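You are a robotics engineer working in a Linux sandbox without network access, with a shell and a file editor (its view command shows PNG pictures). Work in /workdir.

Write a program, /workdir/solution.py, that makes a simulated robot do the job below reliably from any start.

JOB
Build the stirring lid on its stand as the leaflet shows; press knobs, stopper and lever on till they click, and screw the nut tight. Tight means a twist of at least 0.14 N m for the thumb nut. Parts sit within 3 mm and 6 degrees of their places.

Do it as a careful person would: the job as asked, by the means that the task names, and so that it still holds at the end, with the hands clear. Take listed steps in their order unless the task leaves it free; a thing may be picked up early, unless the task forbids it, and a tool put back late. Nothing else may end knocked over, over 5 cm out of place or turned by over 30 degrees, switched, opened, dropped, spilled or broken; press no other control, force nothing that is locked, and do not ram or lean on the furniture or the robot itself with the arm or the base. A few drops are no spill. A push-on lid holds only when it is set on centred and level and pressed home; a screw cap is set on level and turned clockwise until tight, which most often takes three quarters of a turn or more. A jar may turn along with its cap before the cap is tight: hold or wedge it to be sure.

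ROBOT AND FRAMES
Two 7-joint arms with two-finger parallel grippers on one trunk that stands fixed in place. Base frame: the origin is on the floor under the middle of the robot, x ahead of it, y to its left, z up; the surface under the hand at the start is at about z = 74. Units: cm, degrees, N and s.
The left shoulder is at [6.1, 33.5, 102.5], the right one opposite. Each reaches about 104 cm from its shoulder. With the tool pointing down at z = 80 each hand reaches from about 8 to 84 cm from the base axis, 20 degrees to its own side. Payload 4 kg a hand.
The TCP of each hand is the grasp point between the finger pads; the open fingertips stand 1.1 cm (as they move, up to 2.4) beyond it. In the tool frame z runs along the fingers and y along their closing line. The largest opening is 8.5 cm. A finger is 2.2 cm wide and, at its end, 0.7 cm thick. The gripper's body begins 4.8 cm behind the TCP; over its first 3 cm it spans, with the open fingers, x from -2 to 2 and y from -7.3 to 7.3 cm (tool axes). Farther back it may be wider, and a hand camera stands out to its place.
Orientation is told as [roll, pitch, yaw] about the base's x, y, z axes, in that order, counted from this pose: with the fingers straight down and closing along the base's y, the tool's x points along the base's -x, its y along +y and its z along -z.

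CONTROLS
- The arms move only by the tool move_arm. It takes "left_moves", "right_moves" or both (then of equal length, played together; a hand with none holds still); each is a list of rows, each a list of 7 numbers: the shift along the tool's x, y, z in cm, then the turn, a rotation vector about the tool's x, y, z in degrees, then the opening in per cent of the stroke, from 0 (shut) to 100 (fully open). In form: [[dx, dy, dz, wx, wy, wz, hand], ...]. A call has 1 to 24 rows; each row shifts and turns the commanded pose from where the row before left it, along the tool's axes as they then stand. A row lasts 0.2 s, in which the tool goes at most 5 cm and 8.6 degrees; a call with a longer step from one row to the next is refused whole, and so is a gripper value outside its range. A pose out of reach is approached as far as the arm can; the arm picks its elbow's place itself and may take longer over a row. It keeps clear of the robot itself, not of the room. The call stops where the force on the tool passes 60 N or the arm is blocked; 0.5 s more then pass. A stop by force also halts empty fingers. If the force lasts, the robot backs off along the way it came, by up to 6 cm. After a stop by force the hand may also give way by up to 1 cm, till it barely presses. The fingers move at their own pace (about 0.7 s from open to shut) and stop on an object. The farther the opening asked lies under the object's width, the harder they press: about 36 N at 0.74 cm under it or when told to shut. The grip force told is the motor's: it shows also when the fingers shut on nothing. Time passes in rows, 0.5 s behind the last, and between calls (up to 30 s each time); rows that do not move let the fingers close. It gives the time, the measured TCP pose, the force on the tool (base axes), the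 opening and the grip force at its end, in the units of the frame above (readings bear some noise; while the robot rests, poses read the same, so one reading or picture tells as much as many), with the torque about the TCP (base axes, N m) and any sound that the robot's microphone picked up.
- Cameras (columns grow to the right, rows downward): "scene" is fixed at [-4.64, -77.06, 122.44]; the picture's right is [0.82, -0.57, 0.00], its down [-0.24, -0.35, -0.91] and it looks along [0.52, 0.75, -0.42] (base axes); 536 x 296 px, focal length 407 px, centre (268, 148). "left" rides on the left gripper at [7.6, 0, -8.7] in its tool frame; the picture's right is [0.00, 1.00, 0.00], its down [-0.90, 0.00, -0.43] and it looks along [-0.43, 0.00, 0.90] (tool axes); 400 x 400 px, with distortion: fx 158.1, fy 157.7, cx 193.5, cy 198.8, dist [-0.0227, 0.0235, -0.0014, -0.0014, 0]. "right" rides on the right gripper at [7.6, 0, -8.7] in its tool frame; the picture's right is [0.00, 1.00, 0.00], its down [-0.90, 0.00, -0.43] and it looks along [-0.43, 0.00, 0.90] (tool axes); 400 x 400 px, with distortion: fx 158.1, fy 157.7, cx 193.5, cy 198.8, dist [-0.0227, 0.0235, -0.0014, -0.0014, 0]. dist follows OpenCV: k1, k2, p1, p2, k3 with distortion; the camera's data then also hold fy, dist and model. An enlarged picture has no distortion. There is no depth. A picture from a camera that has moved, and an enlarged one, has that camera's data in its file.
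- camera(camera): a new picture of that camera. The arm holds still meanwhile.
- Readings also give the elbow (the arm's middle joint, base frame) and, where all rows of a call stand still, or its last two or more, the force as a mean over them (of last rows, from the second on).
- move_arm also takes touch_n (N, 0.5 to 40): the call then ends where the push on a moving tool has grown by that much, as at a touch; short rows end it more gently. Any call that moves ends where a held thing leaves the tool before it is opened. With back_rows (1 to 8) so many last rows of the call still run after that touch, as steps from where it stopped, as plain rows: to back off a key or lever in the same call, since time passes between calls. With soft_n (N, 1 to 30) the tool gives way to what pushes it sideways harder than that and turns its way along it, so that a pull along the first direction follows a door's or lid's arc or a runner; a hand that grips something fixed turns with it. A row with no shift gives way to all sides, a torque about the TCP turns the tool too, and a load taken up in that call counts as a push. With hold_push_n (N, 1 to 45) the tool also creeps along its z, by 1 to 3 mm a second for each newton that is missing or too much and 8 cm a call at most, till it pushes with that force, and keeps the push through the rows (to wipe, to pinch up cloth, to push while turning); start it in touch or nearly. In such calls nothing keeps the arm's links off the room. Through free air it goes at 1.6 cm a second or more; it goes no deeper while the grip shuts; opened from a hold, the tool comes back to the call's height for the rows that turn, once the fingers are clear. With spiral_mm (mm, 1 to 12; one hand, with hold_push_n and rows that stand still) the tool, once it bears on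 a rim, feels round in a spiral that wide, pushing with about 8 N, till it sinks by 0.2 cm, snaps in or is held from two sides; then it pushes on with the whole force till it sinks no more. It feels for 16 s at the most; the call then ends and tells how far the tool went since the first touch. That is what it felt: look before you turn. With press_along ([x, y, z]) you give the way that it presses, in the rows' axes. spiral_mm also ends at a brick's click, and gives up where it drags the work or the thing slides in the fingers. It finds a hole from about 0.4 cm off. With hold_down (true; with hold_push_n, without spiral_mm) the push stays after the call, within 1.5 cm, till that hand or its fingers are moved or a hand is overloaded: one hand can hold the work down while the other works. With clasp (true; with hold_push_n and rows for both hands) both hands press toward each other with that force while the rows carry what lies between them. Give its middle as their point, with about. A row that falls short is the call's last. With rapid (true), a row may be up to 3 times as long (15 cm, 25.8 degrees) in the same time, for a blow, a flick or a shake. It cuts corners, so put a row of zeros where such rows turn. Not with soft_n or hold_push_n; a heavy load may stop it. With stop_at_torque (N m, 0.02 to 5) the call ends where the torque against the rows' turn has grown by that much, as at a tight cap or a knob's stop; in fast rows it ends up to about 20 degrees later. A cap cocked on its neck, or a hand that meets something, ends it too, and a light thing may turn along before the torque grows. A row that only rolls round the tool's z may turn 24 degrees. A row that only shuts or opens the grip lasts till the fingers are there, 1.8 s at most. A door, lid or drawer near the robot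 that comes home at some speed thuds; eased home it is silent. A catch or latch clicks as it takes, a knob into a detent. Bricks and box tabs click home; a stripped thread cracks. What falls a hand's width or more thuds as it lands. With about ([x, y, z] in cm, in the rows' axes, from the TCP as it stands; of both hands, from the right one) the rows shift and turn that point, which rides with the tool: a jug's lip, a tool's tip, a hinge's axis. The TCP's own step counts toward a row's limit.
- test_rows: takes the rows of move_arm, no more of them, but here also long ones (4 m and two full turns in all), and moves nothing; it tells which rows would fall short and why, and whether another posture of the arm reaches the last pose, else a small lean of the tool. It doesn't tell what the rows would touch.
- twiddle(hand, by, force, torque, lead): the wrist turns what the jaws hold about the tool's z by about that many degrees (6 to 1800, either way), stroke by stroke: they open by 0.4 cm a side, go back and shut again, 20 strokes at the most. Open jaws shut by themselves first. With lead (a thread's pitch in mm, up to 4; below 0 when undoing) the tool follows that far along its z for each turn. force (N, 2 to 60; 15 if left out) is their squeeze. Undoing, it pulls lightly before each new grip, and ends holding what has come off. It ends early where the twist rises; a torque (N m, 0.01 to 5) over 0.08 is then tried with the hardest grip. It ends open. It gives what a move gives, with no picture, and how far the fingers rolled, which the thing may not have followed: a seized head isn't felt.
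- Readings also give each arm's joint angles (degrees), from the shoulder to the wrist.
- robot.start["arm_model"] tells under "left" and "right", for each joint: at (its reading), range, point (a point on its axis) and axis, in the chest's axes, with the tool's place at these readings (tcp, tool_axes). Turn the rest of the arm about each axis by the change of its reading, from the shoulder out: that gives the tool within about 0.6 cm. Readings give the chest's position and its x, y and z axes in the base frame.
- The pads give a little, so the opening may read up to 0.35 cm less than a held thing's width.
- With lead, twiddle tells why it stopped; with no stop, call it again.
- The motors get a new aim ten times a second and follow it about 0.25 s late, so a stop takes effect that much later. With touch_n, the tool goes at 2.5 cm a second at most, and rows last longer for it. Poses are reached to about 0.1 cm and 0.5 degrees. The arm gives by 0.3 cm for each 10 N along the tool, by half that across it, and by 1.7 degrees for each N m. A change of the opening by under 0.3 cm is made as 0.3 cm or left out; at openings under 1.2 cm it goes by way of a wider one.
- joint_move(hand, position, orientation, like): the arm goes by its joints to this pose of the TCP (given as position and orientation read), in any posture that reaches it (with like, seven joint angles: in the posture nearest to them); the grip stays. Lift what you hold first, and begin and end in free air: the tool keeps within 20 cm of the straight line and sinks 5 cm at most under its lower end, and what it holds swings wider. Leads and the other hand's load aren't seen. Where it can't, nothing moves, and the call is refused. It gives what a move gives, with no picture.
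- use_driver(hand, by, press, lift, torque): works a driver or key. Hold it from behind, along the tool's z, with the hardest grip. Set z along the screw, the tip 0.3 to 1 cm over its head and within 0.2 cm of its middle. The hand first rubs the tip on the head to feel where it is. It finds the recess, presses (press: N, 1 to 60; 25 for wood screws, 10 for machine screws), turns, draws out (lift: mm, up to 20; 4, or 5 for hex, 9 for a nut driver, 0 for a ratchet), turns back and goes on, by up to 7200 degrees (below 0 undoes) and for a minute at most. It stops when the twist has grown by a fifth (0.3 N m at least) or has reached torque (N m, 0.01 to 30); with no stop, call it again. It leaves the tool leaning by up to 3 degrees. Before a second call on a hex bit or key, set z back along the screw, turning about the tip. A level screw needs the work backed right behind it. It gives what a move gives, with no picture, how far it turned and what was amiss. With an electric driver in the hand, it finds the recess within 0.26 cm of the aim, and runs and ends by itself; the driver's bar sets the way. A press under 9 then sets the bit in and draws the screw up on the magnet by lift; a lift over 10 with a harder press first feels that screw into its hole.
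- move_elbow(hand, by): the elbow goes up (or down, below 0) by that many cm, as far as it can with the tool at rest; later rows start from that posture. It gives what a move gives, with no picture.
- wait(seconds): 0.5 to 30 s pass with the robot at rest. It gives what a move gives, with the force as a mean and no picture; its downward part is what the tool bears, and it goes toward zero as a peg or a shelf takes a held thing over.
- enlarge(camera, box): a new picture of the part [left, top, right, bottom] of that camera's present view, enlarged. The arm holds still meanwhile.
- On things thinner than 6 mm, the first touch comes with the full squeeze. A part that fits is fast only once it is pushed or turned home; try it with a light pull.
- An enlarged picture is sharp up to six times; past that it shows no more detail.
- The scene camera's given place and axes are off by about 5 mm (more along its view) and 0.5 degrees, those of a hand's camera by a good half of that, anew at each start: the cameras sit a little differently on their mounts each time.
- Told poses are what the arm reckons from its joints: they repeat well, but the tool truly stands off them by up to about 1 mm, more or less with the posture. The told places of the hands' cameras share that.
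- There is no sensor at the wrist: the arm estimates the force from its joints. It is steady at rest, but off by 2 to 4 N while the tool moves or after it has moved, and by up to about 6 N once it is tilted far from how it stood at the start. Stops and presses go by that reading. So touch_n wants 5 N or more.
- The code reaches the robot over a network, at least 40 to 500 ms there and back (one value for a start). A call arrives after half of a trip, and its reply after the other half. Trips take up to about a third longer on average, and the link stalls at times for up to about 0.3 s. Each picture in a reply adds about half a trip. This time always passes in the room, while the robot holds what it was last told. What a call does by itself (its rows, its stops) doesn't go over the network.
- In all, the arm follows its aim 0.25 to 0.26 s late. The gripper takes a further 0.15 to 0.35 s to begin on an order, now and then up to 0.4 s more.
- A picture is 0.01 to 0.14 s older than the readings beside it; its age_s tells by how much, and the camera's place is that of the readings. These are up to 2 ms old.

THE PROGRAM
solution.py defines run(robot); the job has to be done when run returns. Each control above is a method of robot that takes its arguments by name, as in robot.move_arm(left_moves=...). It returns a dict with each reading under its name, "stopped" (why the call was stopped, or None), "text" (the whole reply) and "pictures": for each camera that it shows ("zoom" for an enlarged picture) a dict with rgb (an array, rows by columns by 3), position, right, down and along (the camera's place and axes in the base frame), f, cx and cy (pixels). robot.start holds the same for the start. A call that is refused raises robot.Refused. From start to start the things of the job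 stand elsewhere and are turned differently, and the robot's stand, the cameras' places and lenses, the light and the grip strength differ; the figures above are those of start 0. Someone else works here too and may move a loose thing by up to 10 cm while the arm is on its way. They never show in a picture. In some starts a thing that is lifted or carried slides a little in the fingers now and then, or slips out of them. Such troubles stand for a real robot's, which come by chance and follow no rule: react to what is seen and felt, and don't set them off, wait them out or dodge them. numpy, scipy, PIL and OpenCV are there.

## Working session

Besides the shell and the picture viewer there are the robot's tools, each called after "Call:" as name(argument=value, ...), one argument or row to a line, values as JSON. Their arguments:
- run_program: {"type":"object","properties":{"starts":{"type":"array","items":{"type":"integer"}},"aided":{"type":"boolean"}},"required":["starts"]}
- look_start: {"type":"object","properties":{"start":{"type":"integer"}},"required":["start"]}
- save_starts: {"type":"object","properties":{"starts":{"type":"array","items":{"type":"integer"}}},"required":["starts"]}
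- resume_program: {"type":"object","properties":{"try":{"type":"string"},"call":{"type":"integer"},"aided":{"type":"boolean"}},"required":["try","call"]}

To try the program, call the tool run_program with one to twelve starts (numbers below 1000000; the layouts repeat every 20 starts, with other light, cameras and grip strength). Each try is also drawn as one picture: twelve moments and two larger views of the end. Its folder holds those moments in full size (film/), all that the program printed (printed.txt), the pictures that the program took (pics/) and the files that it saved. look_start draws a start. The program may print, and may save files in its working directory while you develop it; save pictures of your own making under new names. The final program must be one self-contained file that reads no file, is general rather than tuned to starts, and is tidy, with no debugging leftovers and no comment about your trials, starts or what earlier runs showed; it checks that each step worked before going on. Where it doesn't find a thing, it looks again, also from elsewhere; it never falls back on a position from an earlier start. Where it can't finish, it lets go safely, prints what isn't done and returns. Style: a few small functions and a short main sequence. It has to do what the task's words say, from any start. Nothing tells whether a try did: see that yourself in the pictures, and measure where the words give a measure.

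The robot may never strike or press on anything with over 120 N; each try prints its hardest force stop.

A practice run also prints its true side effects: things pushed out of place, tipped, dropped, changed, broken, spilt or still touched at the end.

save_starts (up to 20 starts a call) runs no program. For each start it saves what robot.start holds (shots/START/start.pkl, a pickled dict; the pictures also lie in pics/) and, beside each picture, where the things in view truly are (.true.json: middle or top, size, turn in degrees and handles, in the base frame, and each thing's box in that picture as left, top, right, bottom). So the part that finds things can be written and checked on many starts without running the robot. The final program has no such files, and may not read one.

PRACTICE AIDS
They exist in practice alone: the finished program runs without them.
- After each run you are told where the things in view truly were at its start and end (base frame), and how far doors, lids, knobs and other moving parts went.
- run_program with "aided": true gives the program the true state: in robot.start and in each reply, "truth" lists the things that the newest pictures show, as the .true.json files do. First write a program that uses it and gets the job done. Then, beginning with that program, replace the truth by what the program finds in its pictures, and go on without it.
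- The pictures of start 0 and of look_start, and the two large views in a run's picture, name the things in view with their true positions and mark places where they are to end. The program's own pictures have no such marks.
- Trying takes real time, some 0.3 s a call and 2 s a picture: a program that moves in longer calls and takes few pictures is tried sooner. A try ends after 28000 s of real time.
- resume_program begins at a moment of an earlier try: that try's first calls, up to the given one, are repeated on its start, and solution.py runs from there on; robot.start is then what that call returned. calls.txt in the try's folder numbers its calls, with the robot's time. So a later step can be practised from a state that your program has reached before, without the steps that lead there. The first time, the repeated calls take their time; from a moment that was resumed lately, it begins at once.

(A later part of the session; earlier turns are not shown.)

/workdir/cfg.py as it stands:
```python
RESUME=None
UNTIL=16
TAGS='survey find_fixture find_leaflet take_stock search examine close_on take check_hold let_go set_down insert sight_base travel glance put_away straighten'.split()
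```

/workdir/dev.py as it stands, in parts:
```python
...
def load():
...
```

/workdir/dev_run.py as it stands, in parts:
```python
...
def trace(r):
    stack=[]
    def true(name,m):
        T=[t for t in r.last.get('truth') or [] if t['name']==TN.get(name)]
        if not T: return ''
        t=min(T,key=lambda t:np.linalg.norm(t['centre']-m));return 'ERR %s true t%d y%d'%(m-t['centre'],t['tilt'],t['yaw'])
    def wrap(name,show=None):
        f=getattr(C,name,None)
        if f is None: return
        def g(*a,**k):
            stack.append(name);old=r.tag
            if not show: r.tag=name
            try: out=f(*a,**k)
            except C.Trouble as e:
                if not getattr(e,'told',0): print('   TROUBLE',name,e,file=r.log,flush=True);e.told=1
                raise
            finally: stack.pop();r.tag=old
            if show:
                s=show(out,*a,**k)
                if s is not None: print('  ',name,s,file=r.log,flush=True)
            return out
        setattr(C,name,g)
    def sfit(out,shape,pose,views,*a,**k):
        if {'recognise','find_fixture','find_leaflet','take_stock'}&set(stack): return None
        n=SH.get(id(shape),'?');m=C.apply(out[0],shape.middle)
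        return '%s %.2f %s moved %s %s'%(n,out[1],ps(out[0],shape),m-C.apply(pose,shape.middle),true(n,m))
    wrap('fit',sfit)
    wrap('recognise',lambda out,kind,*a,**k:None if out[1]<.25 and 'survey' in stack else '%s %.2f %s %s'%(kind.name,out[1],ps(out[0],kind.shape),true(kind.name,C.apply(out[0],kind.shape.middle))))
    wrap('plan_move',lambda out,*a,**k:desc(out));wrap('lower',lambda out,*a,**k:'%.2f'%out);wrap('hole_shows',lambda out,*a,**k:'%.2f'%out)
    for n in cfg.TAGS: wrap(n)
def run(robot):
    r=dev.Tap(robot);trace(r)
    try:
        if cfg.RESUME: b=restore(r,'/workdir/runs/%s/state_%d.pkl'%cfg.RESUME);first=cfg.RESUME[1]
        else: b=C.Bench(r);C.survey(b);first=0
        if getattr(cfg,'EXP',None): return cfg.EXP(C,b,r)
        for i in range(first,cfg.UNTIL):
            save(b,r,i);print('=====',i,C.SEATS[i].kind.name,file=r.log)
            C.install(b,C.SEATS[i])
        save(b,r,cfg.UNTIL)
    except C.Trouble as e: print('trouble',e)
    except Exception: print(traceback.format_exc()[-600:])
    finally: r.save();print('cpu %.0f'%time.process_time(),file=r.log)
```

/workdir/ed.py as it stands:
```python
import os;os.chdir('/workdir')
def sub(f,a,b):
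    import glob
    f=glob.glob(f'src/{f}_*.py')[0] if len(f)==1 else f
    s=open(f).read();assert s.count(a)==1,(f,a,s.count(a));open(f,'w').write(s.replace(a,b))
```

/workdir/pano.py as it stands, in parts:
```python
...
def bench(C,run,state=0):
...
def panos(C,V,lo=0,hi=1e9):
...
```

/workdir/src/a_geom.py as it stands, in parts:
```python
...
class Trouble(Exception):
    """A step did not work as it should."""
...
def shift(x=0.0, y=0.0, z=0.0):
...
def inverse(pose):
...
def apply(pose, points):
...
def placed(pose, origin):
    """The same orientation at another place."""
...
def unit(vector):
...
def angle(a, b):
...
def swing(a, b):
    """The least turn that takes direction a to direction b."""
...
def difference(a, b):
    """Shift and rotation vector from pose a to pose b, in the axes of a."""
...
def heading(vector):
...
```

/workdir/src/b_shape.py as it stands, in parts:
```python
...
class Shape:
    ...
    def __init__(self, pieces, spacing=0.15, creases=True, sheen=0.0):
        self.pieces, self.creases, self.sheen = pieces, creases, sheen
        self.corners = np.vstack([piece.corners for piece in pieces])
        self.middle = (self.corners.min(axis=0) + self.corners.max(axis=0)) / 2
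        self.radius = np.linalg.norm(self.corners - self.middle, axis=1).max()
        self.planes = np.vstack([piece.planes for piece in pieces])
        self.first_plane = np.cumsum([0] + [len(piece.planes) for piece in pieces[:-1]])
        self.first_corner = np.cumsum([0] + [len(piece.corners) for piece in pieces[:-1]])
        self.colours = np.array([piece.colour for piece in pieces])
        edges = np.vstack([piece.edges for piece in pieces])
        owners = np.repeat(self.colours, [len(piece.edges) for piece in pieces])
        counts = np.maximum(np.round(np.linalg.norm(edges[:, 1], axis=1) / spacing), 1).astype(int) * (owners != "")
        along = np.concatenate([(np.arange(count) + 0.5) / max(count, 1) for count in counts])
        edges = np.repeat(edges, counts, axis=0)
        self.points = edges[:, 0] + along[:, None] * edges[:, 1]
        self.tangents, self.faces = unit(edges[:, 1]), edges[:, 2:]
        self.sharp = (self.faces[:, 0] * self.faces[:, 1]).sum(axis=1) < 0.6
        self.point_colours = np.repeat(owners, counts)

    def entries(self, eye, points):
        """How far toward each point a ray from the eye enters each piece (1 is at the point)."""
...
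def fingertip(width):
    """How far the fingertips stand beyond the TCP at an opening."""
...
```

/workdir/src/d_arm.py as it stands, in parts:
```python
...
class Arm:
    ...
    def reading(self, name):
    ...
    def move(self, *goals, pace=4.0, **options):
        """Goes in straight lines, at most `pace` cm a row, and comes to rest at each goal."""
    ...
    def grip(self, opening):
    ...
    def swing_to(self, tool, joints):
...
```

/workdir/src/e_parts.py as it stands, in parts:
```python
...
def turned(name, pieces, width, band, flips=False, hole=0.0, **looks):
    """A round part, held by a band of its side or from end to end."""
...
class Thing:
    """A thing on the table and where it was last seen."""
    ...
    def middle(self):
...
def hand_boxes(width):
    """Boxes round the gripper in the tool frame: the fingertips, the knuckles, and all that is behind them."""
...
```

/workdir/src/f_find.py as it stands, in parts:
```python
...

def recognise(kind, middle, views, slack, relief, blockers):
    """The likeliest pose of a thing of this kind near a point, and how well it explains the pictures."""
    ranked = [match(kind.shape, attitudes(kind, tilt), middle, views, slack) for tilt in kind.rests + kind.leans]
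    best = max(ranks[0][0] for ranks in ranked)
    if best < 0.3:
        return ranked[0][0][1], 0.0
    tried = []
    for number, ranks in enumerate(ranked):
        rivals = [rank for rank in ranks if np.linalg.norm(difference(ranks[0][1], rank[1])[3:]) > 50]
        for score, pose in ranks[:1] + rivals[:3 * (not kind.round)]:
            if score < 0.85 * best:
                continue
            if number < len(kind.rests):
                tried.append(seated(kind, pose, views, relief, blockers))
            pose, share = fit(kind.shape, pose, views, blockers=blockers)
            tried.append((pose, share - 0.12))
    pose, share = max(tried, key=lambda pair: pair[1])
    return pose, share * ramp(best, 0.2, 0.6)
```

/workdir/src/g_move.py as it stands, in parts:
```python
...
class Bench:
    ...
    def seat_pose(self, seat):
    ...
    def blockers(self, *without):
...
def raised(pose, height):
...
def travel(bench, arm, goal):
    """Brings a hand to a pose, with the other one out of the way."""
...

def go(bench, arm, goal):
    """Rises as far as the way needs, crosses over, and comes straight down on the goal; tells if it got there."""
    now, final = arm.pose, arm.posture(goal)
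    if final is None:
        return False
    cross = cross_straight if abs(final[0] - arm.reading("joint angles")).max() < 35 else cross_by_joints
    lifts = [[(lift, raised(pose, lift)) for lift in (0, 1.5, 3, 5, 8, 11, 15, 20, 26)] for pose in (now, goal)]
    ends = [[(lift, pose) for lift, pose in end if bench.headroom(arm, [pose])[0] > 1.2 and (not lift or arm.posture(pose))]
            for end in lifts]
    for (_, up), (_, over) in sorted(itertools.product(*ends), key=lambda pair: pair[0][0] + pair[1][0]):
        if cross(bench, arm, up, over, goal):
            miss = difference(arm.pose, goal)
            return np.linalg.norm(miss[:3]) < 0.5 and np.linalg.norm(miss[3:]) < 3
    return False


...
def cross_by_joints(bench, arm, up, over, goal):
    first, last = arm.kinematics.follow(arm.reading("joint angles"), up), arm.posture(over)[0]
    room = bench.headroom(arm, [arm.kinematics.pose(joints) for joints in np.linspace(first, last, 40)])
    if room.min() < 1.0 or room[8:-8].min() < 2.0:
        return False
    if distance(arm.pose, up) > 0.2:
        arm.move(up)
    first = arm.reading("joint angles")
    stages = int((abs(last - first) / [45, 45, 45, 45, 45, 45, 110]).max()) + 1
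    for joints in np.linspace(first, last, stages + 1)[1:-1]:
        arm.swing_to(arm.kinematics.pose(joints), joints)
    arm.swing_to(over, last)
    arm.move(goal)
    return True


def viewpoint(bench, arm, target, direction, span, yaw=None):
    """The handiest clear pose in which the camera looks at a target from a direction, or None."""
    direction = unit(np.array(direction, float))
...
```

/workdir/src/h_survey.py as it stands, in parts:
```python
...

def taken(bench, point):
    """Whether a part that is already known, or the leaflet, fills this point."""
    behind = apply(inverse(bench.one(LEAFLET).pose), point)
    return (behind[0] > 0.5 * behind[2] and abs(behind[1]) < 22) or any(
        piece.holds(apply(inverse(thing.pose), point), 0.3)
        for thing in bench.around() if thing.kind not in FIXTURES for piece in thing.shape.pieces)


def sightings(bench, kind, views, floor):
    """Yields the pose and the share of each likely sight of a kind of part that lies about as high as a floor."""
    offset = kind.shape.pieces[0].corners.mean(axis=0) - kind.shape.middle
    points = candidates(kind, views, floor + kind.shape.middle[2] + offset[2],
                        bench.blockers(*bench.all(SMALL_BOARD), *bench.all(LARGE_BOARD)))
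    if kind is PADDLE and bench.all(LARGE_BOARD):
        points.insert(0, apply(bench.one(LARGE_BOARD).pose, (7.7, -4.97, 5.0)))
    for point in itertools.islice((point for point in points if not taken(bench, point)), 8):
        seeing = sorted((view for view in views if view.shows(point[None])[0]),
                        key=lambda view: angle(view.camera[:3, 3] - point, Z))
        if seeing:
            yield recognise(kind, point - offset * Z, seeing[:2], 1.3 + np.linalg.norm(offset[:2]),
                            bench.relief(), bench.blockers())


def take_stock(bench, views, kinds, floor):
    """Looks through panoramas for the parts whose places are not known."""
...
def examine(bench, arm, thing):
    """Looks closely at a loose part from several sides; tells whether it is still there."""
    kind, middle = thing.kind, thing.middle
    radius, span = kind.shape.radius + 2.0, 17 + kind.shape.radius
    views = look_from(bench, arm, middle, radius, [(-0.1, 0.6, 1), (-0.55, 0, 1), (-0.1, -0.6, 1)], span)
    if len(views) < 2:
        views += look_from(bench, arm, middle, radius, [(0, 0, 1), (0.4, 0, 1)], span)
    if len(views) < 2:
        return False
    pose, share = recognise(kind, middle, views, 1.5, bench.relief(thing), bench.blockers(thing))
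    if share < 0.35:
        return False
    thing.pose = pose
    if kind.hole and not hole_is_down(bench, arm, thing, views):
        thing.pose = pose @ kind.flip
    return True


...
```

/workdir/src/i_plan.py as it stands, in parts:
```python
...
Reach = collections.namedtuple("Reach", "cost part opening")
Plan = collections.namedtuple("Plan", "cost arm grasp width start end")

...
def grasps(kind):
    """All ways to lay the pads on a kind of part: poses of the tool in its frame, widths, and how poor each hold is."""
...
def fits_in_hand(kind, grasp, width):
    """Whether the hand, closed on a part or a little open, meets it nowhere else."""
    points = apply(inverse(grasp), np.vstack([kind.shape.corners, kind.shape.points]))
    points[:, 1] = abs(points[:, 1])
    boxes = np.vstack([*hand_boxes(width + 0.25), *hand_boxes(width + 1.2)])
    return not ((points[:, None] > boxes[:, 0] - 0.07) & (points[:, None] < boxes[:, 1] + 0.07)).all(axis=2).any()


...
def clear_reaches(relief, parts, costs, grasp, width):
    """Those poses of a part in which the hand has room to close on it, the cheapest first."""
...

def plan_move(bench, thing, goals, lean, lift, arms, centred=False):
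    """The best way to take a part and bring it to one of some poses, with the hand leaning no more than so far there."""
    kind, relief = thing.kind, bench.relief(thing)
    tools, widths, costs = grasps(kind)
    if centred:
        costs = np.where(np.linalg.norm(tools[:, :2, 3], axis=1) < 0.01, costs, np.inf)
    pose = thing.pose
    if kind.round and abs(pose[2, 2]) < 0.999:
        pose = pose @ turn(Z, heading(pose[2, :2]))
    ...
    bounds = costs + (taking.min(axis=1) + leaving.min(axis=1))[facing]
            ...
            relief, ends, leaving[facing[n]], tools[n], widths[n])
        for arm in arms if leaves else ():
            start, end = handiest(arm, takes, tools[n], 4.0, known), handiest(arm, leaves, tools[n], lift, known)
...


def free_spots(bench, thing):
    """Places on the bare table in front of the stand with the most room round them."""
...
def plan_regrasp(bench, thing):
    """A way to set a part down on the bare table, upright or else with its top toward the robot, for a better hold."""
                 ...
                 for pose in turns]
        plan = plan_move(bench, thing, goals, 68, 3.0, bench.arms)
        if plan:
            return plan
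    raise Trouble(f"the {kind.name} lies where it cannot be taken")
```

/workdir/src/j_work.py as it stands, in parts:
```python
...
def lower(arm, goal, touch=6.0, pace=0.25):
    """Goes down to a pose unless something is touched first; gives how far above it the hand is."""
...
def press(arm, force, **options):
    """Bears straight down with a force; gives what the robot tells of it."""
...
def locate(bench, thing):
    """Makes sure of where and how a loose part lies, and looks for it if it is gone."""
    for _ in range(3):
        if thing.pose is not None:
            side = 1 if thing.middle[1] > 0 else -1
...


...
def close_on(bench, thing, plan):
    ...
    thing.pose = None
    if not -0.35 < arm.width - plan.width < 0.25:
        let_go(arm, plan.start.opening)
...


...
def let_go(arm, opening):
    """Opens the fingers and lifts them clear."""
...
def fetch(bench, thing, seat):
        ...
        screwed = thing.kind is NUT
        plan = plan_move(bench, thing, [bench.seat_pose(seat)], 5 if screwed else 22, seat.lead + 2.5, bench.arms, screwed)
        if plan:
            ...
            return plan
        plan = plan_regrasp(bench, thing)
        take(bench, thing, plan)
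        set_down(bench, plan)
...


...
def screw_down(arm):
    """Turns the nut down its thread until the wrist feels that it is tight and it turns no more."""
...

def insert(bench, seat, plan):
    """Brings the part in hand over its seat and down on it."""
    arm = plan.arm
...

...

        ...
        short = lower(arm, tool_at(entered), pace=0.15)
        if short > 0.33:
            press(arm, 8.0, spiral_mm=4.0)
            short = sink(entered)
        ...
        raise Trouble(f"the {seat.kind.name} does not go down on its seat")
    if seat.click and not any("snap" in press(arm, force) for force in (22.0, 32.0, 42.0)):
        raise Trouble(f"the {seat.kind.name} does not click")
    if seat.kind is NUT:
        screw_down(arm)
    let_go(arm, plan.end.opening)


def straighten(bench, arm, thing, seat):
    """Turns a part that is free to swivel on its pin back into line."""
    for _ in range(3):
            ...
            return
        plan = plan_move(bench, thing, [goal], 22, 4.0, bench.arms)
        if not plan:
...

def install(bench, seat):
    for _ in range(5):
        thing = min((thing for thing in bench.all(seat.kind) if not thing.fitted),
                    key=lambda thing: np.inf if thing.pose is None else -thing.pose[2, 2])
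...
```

```bash
cd /workdir; cp -r src bak/src_019; cat > /tmp/e1.py <<'E'
from ed import sub
# skin
sub('b','''        owners = np.repeat(self.colours, [len(piece.edges) for piece in pieces])
        counts = np.maximum(np.round(np.linalg.norm(edges[:, 1], axis=1) / spacing), 1).astype(int) * (owners != "")
        along = np.concatenate([(np.arange(count) + 0.5) / max(count, 1) for count in counts])
        edges = np.repeat(edges, counts, axis=0)
        self.points = edges[:, 0] + along[:, None] * edges[:, 1]
        self.tangents, self.faces = unit(edges[:, 1]), edges[:, 2:]
        self.sharp = (self.faces[:, 0] * self.faces[:, 1]).sum(axis=1) < 0.6
        self.point_colours = np.repeat(owners, counts)
''','''        counts = np.maximum(np.round(np.linalg.norm(edges[:, 1], axis=1) / spacing), 1).astype(int)
        colours = np.repeat(np.repeat(self.colours, [len(piece.edges) for piece in pieces]), counts)
        along = np.concatenate([(np.arange(count) + 0.5) / count for count in counts])
        edges = np.repeat(edges, counts, axis=0)
        self.skin = edges[:, 0] + along[:, None] * edges[:, 1]
        self.points, self.point_colours, edges = (values[colours != ""] for values in (self.skin, colours, edges))
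        self.tangents, self.faces = unit(edges[:, 1]), edges[:, 2:]
        self.sharp = (self.faces[:, 0] * self.faces[:, 1]).sum(axis=1) < 0.6
''')
sub('i','np.vstack([kind.shape.corners, kind.shape.points])','np.vstack([kind.shape.corners, kind.shape.skin])')
# recognise
sub('f','''def recognise(kind, middle, views, slack, relief, blockers):
    """The likeliest pose of a thing of this kind near a point, and how well it explains the pictures."""
''','''def distinct(ranks, count):
    """The best few of some scored poses that are turned well away from one another."""
    chosen = []
    for score, pose in ranks:
        if len(chosen) < count and all(np.linalg.norm(difference(pose, other)[3:]) > 40 for _, other in chosen):
            chosen.append((score, pose))
    return chosen


def recognise(kind, middle, views, relief, blockers):
    """The likeliest pose of a thing of this kind near a point, and how well it explains the pictures."""
    slack = 1.5 + 2 * np.linalg.norm((kind.shape.pieces[0].corners.mean(axis=0) - kind.shape.middle)[:2])
''')
sub('f','''        rivals = [rank for rank in ranks if np.linalg.norm(difference(ranks[0][1], rank[1])[3:]) > 50]
        for score, pose in ranks[:1] + rivals[:3 * (not kind.round)]:
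''','''        for score, pose in distinct(ranks, 1 if kind.round else 4):
''')
sub('h','''            yield recognise(kind, point - offset * Z, seeing[:2], 1.3 + np.linalg.norm(offset[:2]),
                            bench.relief(), bench.blockers())
''','''            yield recognise(kind, point - offset * Z, seeing[:2], bench.relief(), bench.blockers())
''')
sub('h','recognise(kind, middle, views, 1.5, ','recognise(kind, middle, views, ')
sub('h','''def taken(bench, point):
    """Whether a part that is already known, or the leaflet, fills this point."""
    behind = apply(inverse(bench.one(LEAFLET).pose), point)
    return (behind[0] > 0.5 * behind[2] and abs(behind[1]) < 22) or any(
''','''def taken(bench, point):
    """Whether a point is off the table, or filled by the leaflet or by a part that is already known."""
    behind = apply(inverse(bench.one(LEAFLET).pose), point)
    if behind[0] < -42 or abs(behind[1]) > 58 or behind[0] > (0.5 * behind[2] if abs(behind[1]) < 22 else 12):
        return True
    return any(
''')
# refusals
sub('g','''def go(bench, arm, goal):
''','''def go(bench, arm, goal, straight=False):
''')
sub('g','''    cross = cross_straight if abs(final[0] - arm.reading("joint angles")).max() < 35 else cross_by_joints
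''','''    cross = cross_straight if straight or abs(final[0] - arm.reading("joint angles")).max() < 35 else cross_by_joints
''')
sub('g','''    for joints in np.linspace(first, last, stages + 1)[1:-1]:
        arm.swing_to(arm.kinematics.pose(joints), joints)
    arm.swing_to(over, last)
    arm.move(goal)
    return True
''','''    try:
        for joints in np.linspace(first, last, stages + 1)[1:-1]:
            arm.swing_to(arm.kinematics.pose(joints), joints)
        arm.swing_to(over, last)
        arm.move(goal)
    except Trouble:
        go(bench, arm, goal, straight=True)
    return True
''')
# planning
sub('i','''def plan_move(bench, thing, goals, lean, lift, arms, centred=False):
    """The best way to take a part and bring it to one of some poses, with the hand leaning no more than so far there."""
    kind, relief = thing.kind, bench.relief(thing)
    tools, widths, costs = grasps(kind)
''','''def plan_move(bench, thing, goals, lean, lift, centred=False, stand_in=None):
    """The best way to take a part and bring it to one of some poses, with the hand leaning no more than so far there."""
    kind, pose, relief = (stand_in or thing).kind, (stand_in or thing).pose, bench.relief(thing)
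    tools, widths, costs = grasps(kind)
''')
sub('i','''    pose = thing.pose
    if kind.round''','''    if kind.round''')
sub('i','for arm in arms if leaves else ():','for arm in bench.arms if leaves else ():')
sub('i','''        plan = plan_move(bench, thing, goals, 68, 3.0, bench.arms)
        if plan:
            return plan
    raise Trouble(f"the {kind.name} lies where it cannot be taken")
''','''        plan = plan_move(bench, thing, goals, 68, 3.0)
        if plan:
            return plan
    return None


def plan_rough(bench, thing):
    """A way to pinch a part anyhow, where it lies too close to something for a proper hold, and bring it into the open."""
    corners = apply(thing.pose, thing.shape.corners)
    foot = np.r_[thing.middle[:2], corners[:, 2].min()]
    radius, height = np.linalg.norm((corners - foot)[:, :2], axis=1).max(), np.ptp(corners[:, 2])
    lump = Thing(turned(thing.kind.name, [rod("white", radius, 0, height)], 2 * radius, (0, height)), shift(*foot))
    plan = radius < 3.6 and plan_move(bench, thing, [shift(*spot) for spot in free_spots(bench, thing)], 40, 3.0, stand_in=lump)
    if not plan:
        raise Trouble(f"the {thing.kind.name} lies where it cannot be taken")
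    own = inverse(plan.start.part) @ thing.pose
    return plan._replace(grasp=inverse(own) @ plan.grasp, play=2 * radius - 0.5,
                         start=plan.start._replace(part=thing.pose), end=plan.end._replace(part=plan.end.part @ own))
''')
sub('i','"cost arm grasp width start end")','"cost arm grasp width start end play", defaults=[0.35])')
sub('j','if not -0.35 < arm.width - plan.width < 0.25:','if not -plan.play < arm.width - plan.width < 0.25:')
sub('j','seat.lead + 2.5, bench.arms, screwed)','seat.lead + 2.5, screwed)')
sub('j','plan = plan_regrasp(bench, thing)\n','plan = plan_regrasp(bench, thing) or plan_rough(bench, thing)\n')
sub('j','22, 4.0, bench.arms)','22, 4.0)')
sub('j','''        if short > 0.33:
''','''        if short > (0.95 if seat.kind is NUT else 0.33):
''')
sub('j','''    if seat.click and not any("snap" in press(arm, force) for force in (22.0, 32.0, 42.0)):
        raise Trouble(f"the {seat.kind.name} does not click")
    if seat.kind is NUT:
        screw_down(arm)
    let_go(arm, plan.end.opening)
''','''    if seat.kind is NUT:
        screw_down(arm)
    home = not seat.click or seat.kind is not LEVER and "snap" in press(arm, 21.0)
    let_go(arm, plan.end.opening)
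    if not home:
        push_home(bench, arm, seat)
''')
sub('j','''def insert(bench, seat, plan):
''','''def push_home(bench, arm, seat):
    """Presses a part that sits on its pin with the tips of the shut fingers, until it clicks."""
    opening, top = (0.7, 2.3) if seat.kind is LEVER else (0.0, 2 * seat.kind.shape.middle[2])
    tool = swing(arm.pose[:3, 2], -Z) @ arm.pose
    tool = placed(tool, apply(bench.seat_pose(seat), [0, 0, top + fingertip(opening)]))
    travel(bench, arm, raised(tool, 2.0))
    arm.grip(opening)
    lower(arm, raised(tool, -0.3), pace=0.15)
    clicked = any("snap" in press(arm, force) for force in (32.0, 44.0))
    arm.move(raised(tool, 3.0), pace=1.0)
    arm.grip(3.0)
    if not clicked:
        raise Trouble(f"the {seat.kind.name} does not click")


def insert(bench, seat, plan):
''')
sub('j','''    for _ in range(5):
        thing = min(''','''    for _ in range(3):
        thing = min(''')
# dev: slides
sub('dev_run.py',"    for n in cfg.TAGS: wrap(n)\n","""    for n in cfg.TAGS: wrap(n)
    call=C.Arm.call;was={}
    def g(a,name,**k):
        out=call(a,name,**k)
        if not a.held: was.pop(a.side,None)
        elif out.get('truth'):
            m=C.apply(a.pose@a.hold,a.held.shape.middle);T=[t for t in out['truth'] if t['name']==TN[a.held.kind.name]]
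            if not T: return out
            t=min(T,key=lambda t:np.linalg.norm(t['centre']-m));p=C.apply(C.inverse(a.pose),t['centre']);tilt=t['tilt']-C.angle((a.pose@a.hold)[:3,2],C.Z)
            q=was.setdefault(a.side,(p,tilt))
            if np.linalg.norm(p-q[0])>.2 or abs(tilt-q[1])>3.5:
                print('   SLIDE',a.held.kind.name,'tool',p-q[0],'world',a.pose[:3,:3]@(p-q[0]),'tilt %.0f true t%d y%d w%.2f'%(tilt-q[1],t['tilt'],t['yaw'],a.width),file=r.log,flush=True);was[a.side]=(p,tilt)
        return out
    C.Arm.call=g
""")
E
python3 /tmp/e1.py; sed -i 's/put_away straighten/put_away straighten push_home plan_rough locate fetch screw_down/' cfg.py
cat > t9.py <<'E'
import dev,pano,numpy as np,cv2,time
C=dev.load();np.set_printoptions(precision=2,suppress=True)
b,V=pano.bench(C,'019_start3',0);P=pano.panos(C,V,0,93)
b.one(C.LID).pose=None;t=time.time();C.take_stock(b,P[1:],[C.LID],75.);print(b.one(C.LID).middle,C.heading(b.one(C.LID).pose[:3,0]),time.time()-t)
b,V=pano.bench(C,'019_start7',3)
th=[t for t in b.all(C.KNOB) if t.pose is not None and t.middle[1]<-30][0];t=time.time()
print(C.plan_regrasp(b,th),time.time()-t);p=C.plan_rough(b,th);print(p.cost,p.width,p.start.opening,p.start.part@p.grasp,th.middle,p.end.part@p.grasp,time.time()-t)
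b,V=pano.bench(C,'019_start11',1);p=C.plan_move(b,b.one(C.LID),[b.seat_pose(C.SEATS[1])],22,9.5);print(p.grasp,p.cost)
E
python3 t9.py
```

```text
[35.45 21.1  76.58] -174.2958779213882 2.95843768119812
None 17.108984231948853Traceback (most recent call last):
  File "/workdir/t9.py", line 7, in <module>
    print(C.plan_regrasp(b,th),time.time()-t);p=C.plan_rough(b,th);print(p.cost,p.width,p.start.opening,p.start.part@p.grasp,th.middle,p.end.part@p.grasp,time.time()-t)
                                                ~~~~~~~~~~~~^^^^^^
  File "/tmp/core_4438.py", line 1372, in plan_rough
    raise Trouble(f"the {thing.kind.name} lies where it cannot be taken")
core.Trouble: the knob lies where it cannot be taken
```

```bash
cd /workdir; cat > t9.py <<'E'
import dev,pano,numpy as np,cv2,time
C=dev.load();np.set_printoptions(precision=2,suppress=True)
b,V=pano.bench(C,'019_start7',3)
for t in b.things: print(t.kind.name,None if t.pose is None else (t.middle,round(C.heading(t.pose[:3,0])),round(C.angle(t.pose[:3,2],C.Z))))
E
python3 t9.py
```

```text
stand (array([47.95,  2.77, 78.39]), -90, 0)
board of large parts (array([ 42.15, -21.1 ,  75.62]), 0, 0)
board of small parts (array([ 44.  , -20.39,  75.14]), 0, 0)
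leaflet (array([68.58, -1.62, 88.73]), -6, 0)
paddle (array([47.93,  4.02, 81.69]), -90, 0)
lid (array([48.02,  1.44, 82.82]), -90, 0)
knob (array([ 53.32, -32.63,  74.73]), -146, 90)
knob (array([ 47.09, -23.79,  75.98]), -57, 90)
knob (array([51.82,  1.1 , 83.69]), -90, 0)
knob (array([ 37.15, -26.06,  75.98]), 64, 90)
stopper (array([ 47.44, -28.23,  76.23]), -8, 1)
shutter (array([ 45.8 , -18.73,  76.44]), 11, 0)
short spring (array([ 44.06, -23.85,  75.75]), -23, 0)
lever (array([ 52.43, -25.92,  76.69]), -90, 0)
seal (array([ 39.41, -11.44,  75.59]), 0, 0)
long spring (array([49.67, 26.13, 78.91]), 139, 53)
link frame (array([50.47, 34.47, 76.29]), 84, 0)
washer (array([ 47.38, -12.65,  76.19]), 3, 0)
drive bar (array([ 52.41, -14.92,  75.69]), 90, 0)
thumb nut (array([ 30.74, -26.46,  75.16]), -92, 90)
```

```bash
cd /workdir; cat > t9.py <<'E'
import dev,pano,numpy as np,cv2,time
C=dev.load();np.set_printoptions(precision=2,suppress=True)
b,V=pano.bench(C,'019_start7',3);b.things.remove(b.one(C.LARGE_BOARD))
th=[t for t in b.all(C.KNOB) if t.pose is not None and t.middle[1]<-30][0];t=time.time()
p=C.plan_regrasp(b,th);print(p and (p.cost,p.width),time.time()-t);p=C.plan_rough(b,th);print(p.cost,p.width,p.start.opening,p.start.part@p.grasp,th.middle,p.end.part@p.grasp,time.time()-t)
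b,V=pano.bench(C,'019_start11',1);p=C.plan_move(b,b.one(C.LID),[b.seat_pose(C.SEATS[1])],22,9.5);print(p.grasp,p.cost)
E
python3 t9.py
```

```text
None 25.086013317108154
0.7506026257066557 2.4662927644541637 3.6662927644541634 [[ -0.    -1.     0.    53.32]
 [ -1.     0.     0.   -32.93]
 [ -0.     0.    -1.    76.73]
 [  0.     0.     0.     1.  ]] [ 53.32 -32.63  74.73] [[ 0.5  -0.87 -0.   34.6 ]
 [-0.87 -0.5   0.    7.75]
 [-0.    0.   -1.   76.73]
 [ 0.    0.    0.    1.  ]] 26.803621768951416
[[ 1.   -0.   -0.    9.8 ]
 [-0.   -1.    0.   -0.  ]
 [-0.    0.   -1.    3.32]
 [ 0.    0.    0.    1.  ]] 0.1860211128494449
```

```bash
cd /workdir; cat > /tmp/e1.py <<'E'
from ed import sub
sub('i','''def fits_in_hand(kind, grasp, width):
    """Whether the hand, closed on a part or a little open, meets it nowhere else."""
''','''def openings(kind, grasp, width):
    """The openings from which the hand can close on a part and meet it nowhere else, each with a penalty."""
''')
sub('i','''    boxes = np.vstack([*hand_boxes(width + 0.25), *hand_boxes(width + 1.2)])
    return not ((points[:, None] > boxes[:, 0] - 0.07) & (points[:, None] < boxes[:, 1] + 0.07)).all(axis=2).any()
''','''    for opening, penalty in ((width + 1.2, 0.0), (max(width + 0.6, 1.4), 0.5)):
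        boxes = np.vstack([*hand_boxes(width + 0.25), *hand_boxes(opening)])
        if not ((points[:, None] > boxes[:, 0] - 0.07) & (points[:, None] < boxes[:, 1] + 0.07)).all(axis=2).any():
            yield opening, penalty
''')
sub('i','def clear_reaches(relief, parts, costs, grasp, width):','def clear_reaches(relief, kind, parts, costs, grasp, width):')
sub('i','for opening, penalty in ((width + 1.2, 0.0), (max(width + 0.6, 1.4), 0.5)) if usable.any() else ():','for opening, penalty in openings(kind, grasp, width) if usable.any() else ():')
sub('i','''        takes = clear_reaches(relief, starts, taking[facing[n]], tools[n], widths[n])
        leaves = takes and fits_in_hand(kind, tools[n], widths[n]) and clear_reaches(
            relief, ends, leaving[facing[n]], tools[n], widths[n])
''','''        takes = clear_reaches(relief, kind, starts, taking[facing[n]], tools[n], widths[n])
        leaves = takes and clear_reaches(relief, kind, ends, leaving[facing[n]], tools[n], widths[n])
''')
sub('i','0.8 * (width != kind.grips[0][2]))','0.8 * (width != kind.grips[0][2]) + 0.3 * np.linalg.norm(np.subtract(middle, kind.grips[0][0])))')
E
python3 /tmp/e1.py
cat > t9.py <<'E'
import dev,pano,numpy as np,cv2,time
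C=dev.load();np.set_printoptions(precision=2,suppress=True)
b,V=pano.bench(C,'019_start11',1);p=C.plan_move(b,b.one(C.LID),[b.seat_pose(C.SEATS[1])],22,9.5);print(p.grasp,p.cost,p.start.opening)
T,W,K=C.grasps(C.LID);seen={}
for n in np.argsort(K):
    if T[n][2,2]<-.99:
        o=list(C.openings(C.LID,T[n],W[n]))
        if o: seen.setdefault((round(C.heading(T[n][:3,1])),T[n][0,3]>5),(K[n].round(2),T[n][:3,3],o[0][0]))
for k in seen: print(k,seen[k])
E
python3 t9.py
```

```text
[[ 0.87  0.5  -0.    0.  ]
 [ 0.5  -0.87 -0.    0.  ]
 [-0.    0.   -1.    3.72]
 [ 0.    0.    0.    1.  ]] 0.3447523395708799 3.4000000000000004
(-90, np.False_) (np.float64(0.02), array([ 0.  , -0.  ,  3.72]), np.float64(2.8000000000000003))
(120, np.False_) (np.float64(0.02), array([-0.  , -0.  ,  3.72]), np.float64(3.4000000000000004))
(-60, np.False_) (np.float64(0.02), array([0.  , 0.  , 3.72]), np.float64(3.4000000000000004))
(-120, np.False_) (np.float64(0.02), array([ 0.  , -0.  ,  3.72]), np.float64(3.4000000000000004))
(90, np.False_) (np.float64(0.02), array([-0.  ,  0.  ,  3.72]), np.float64(2.8000000000000003))
(60, np.False_) (np.float64(0.02), array([-0.  ,  0.  ,  3.72]), np.float64(3.4000000000000004))
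(150, np.False_) (np.float64(1.67), array([0.37, 0.65, 4.12]), np.float64(2.8000000000000003))
(30, np.False_) (np.float64(1.67), array([ 0.37, -0.65,  4.12]), np.float64(2.8000000000000003))
(-30, np.False_) (np.float64(1.67), array([0.38, 0.65, 4.12]), np.float64(2.8000000000000003))
(-150, np.False_) (np.float64(1.67), array([ 0.38, -0.65,  4.12]), np.float64(2.8000000000000003))
(-90, np.True_) (np.float64(2.96), array([ 9.8 , -0.  ,  3.32]), np.float64(3.4000000000000004))
(90, np.True_) (np.float64(2.96), array([9.8 , 0.  , 3.32]), np.float64(3.4000000000000004))
```

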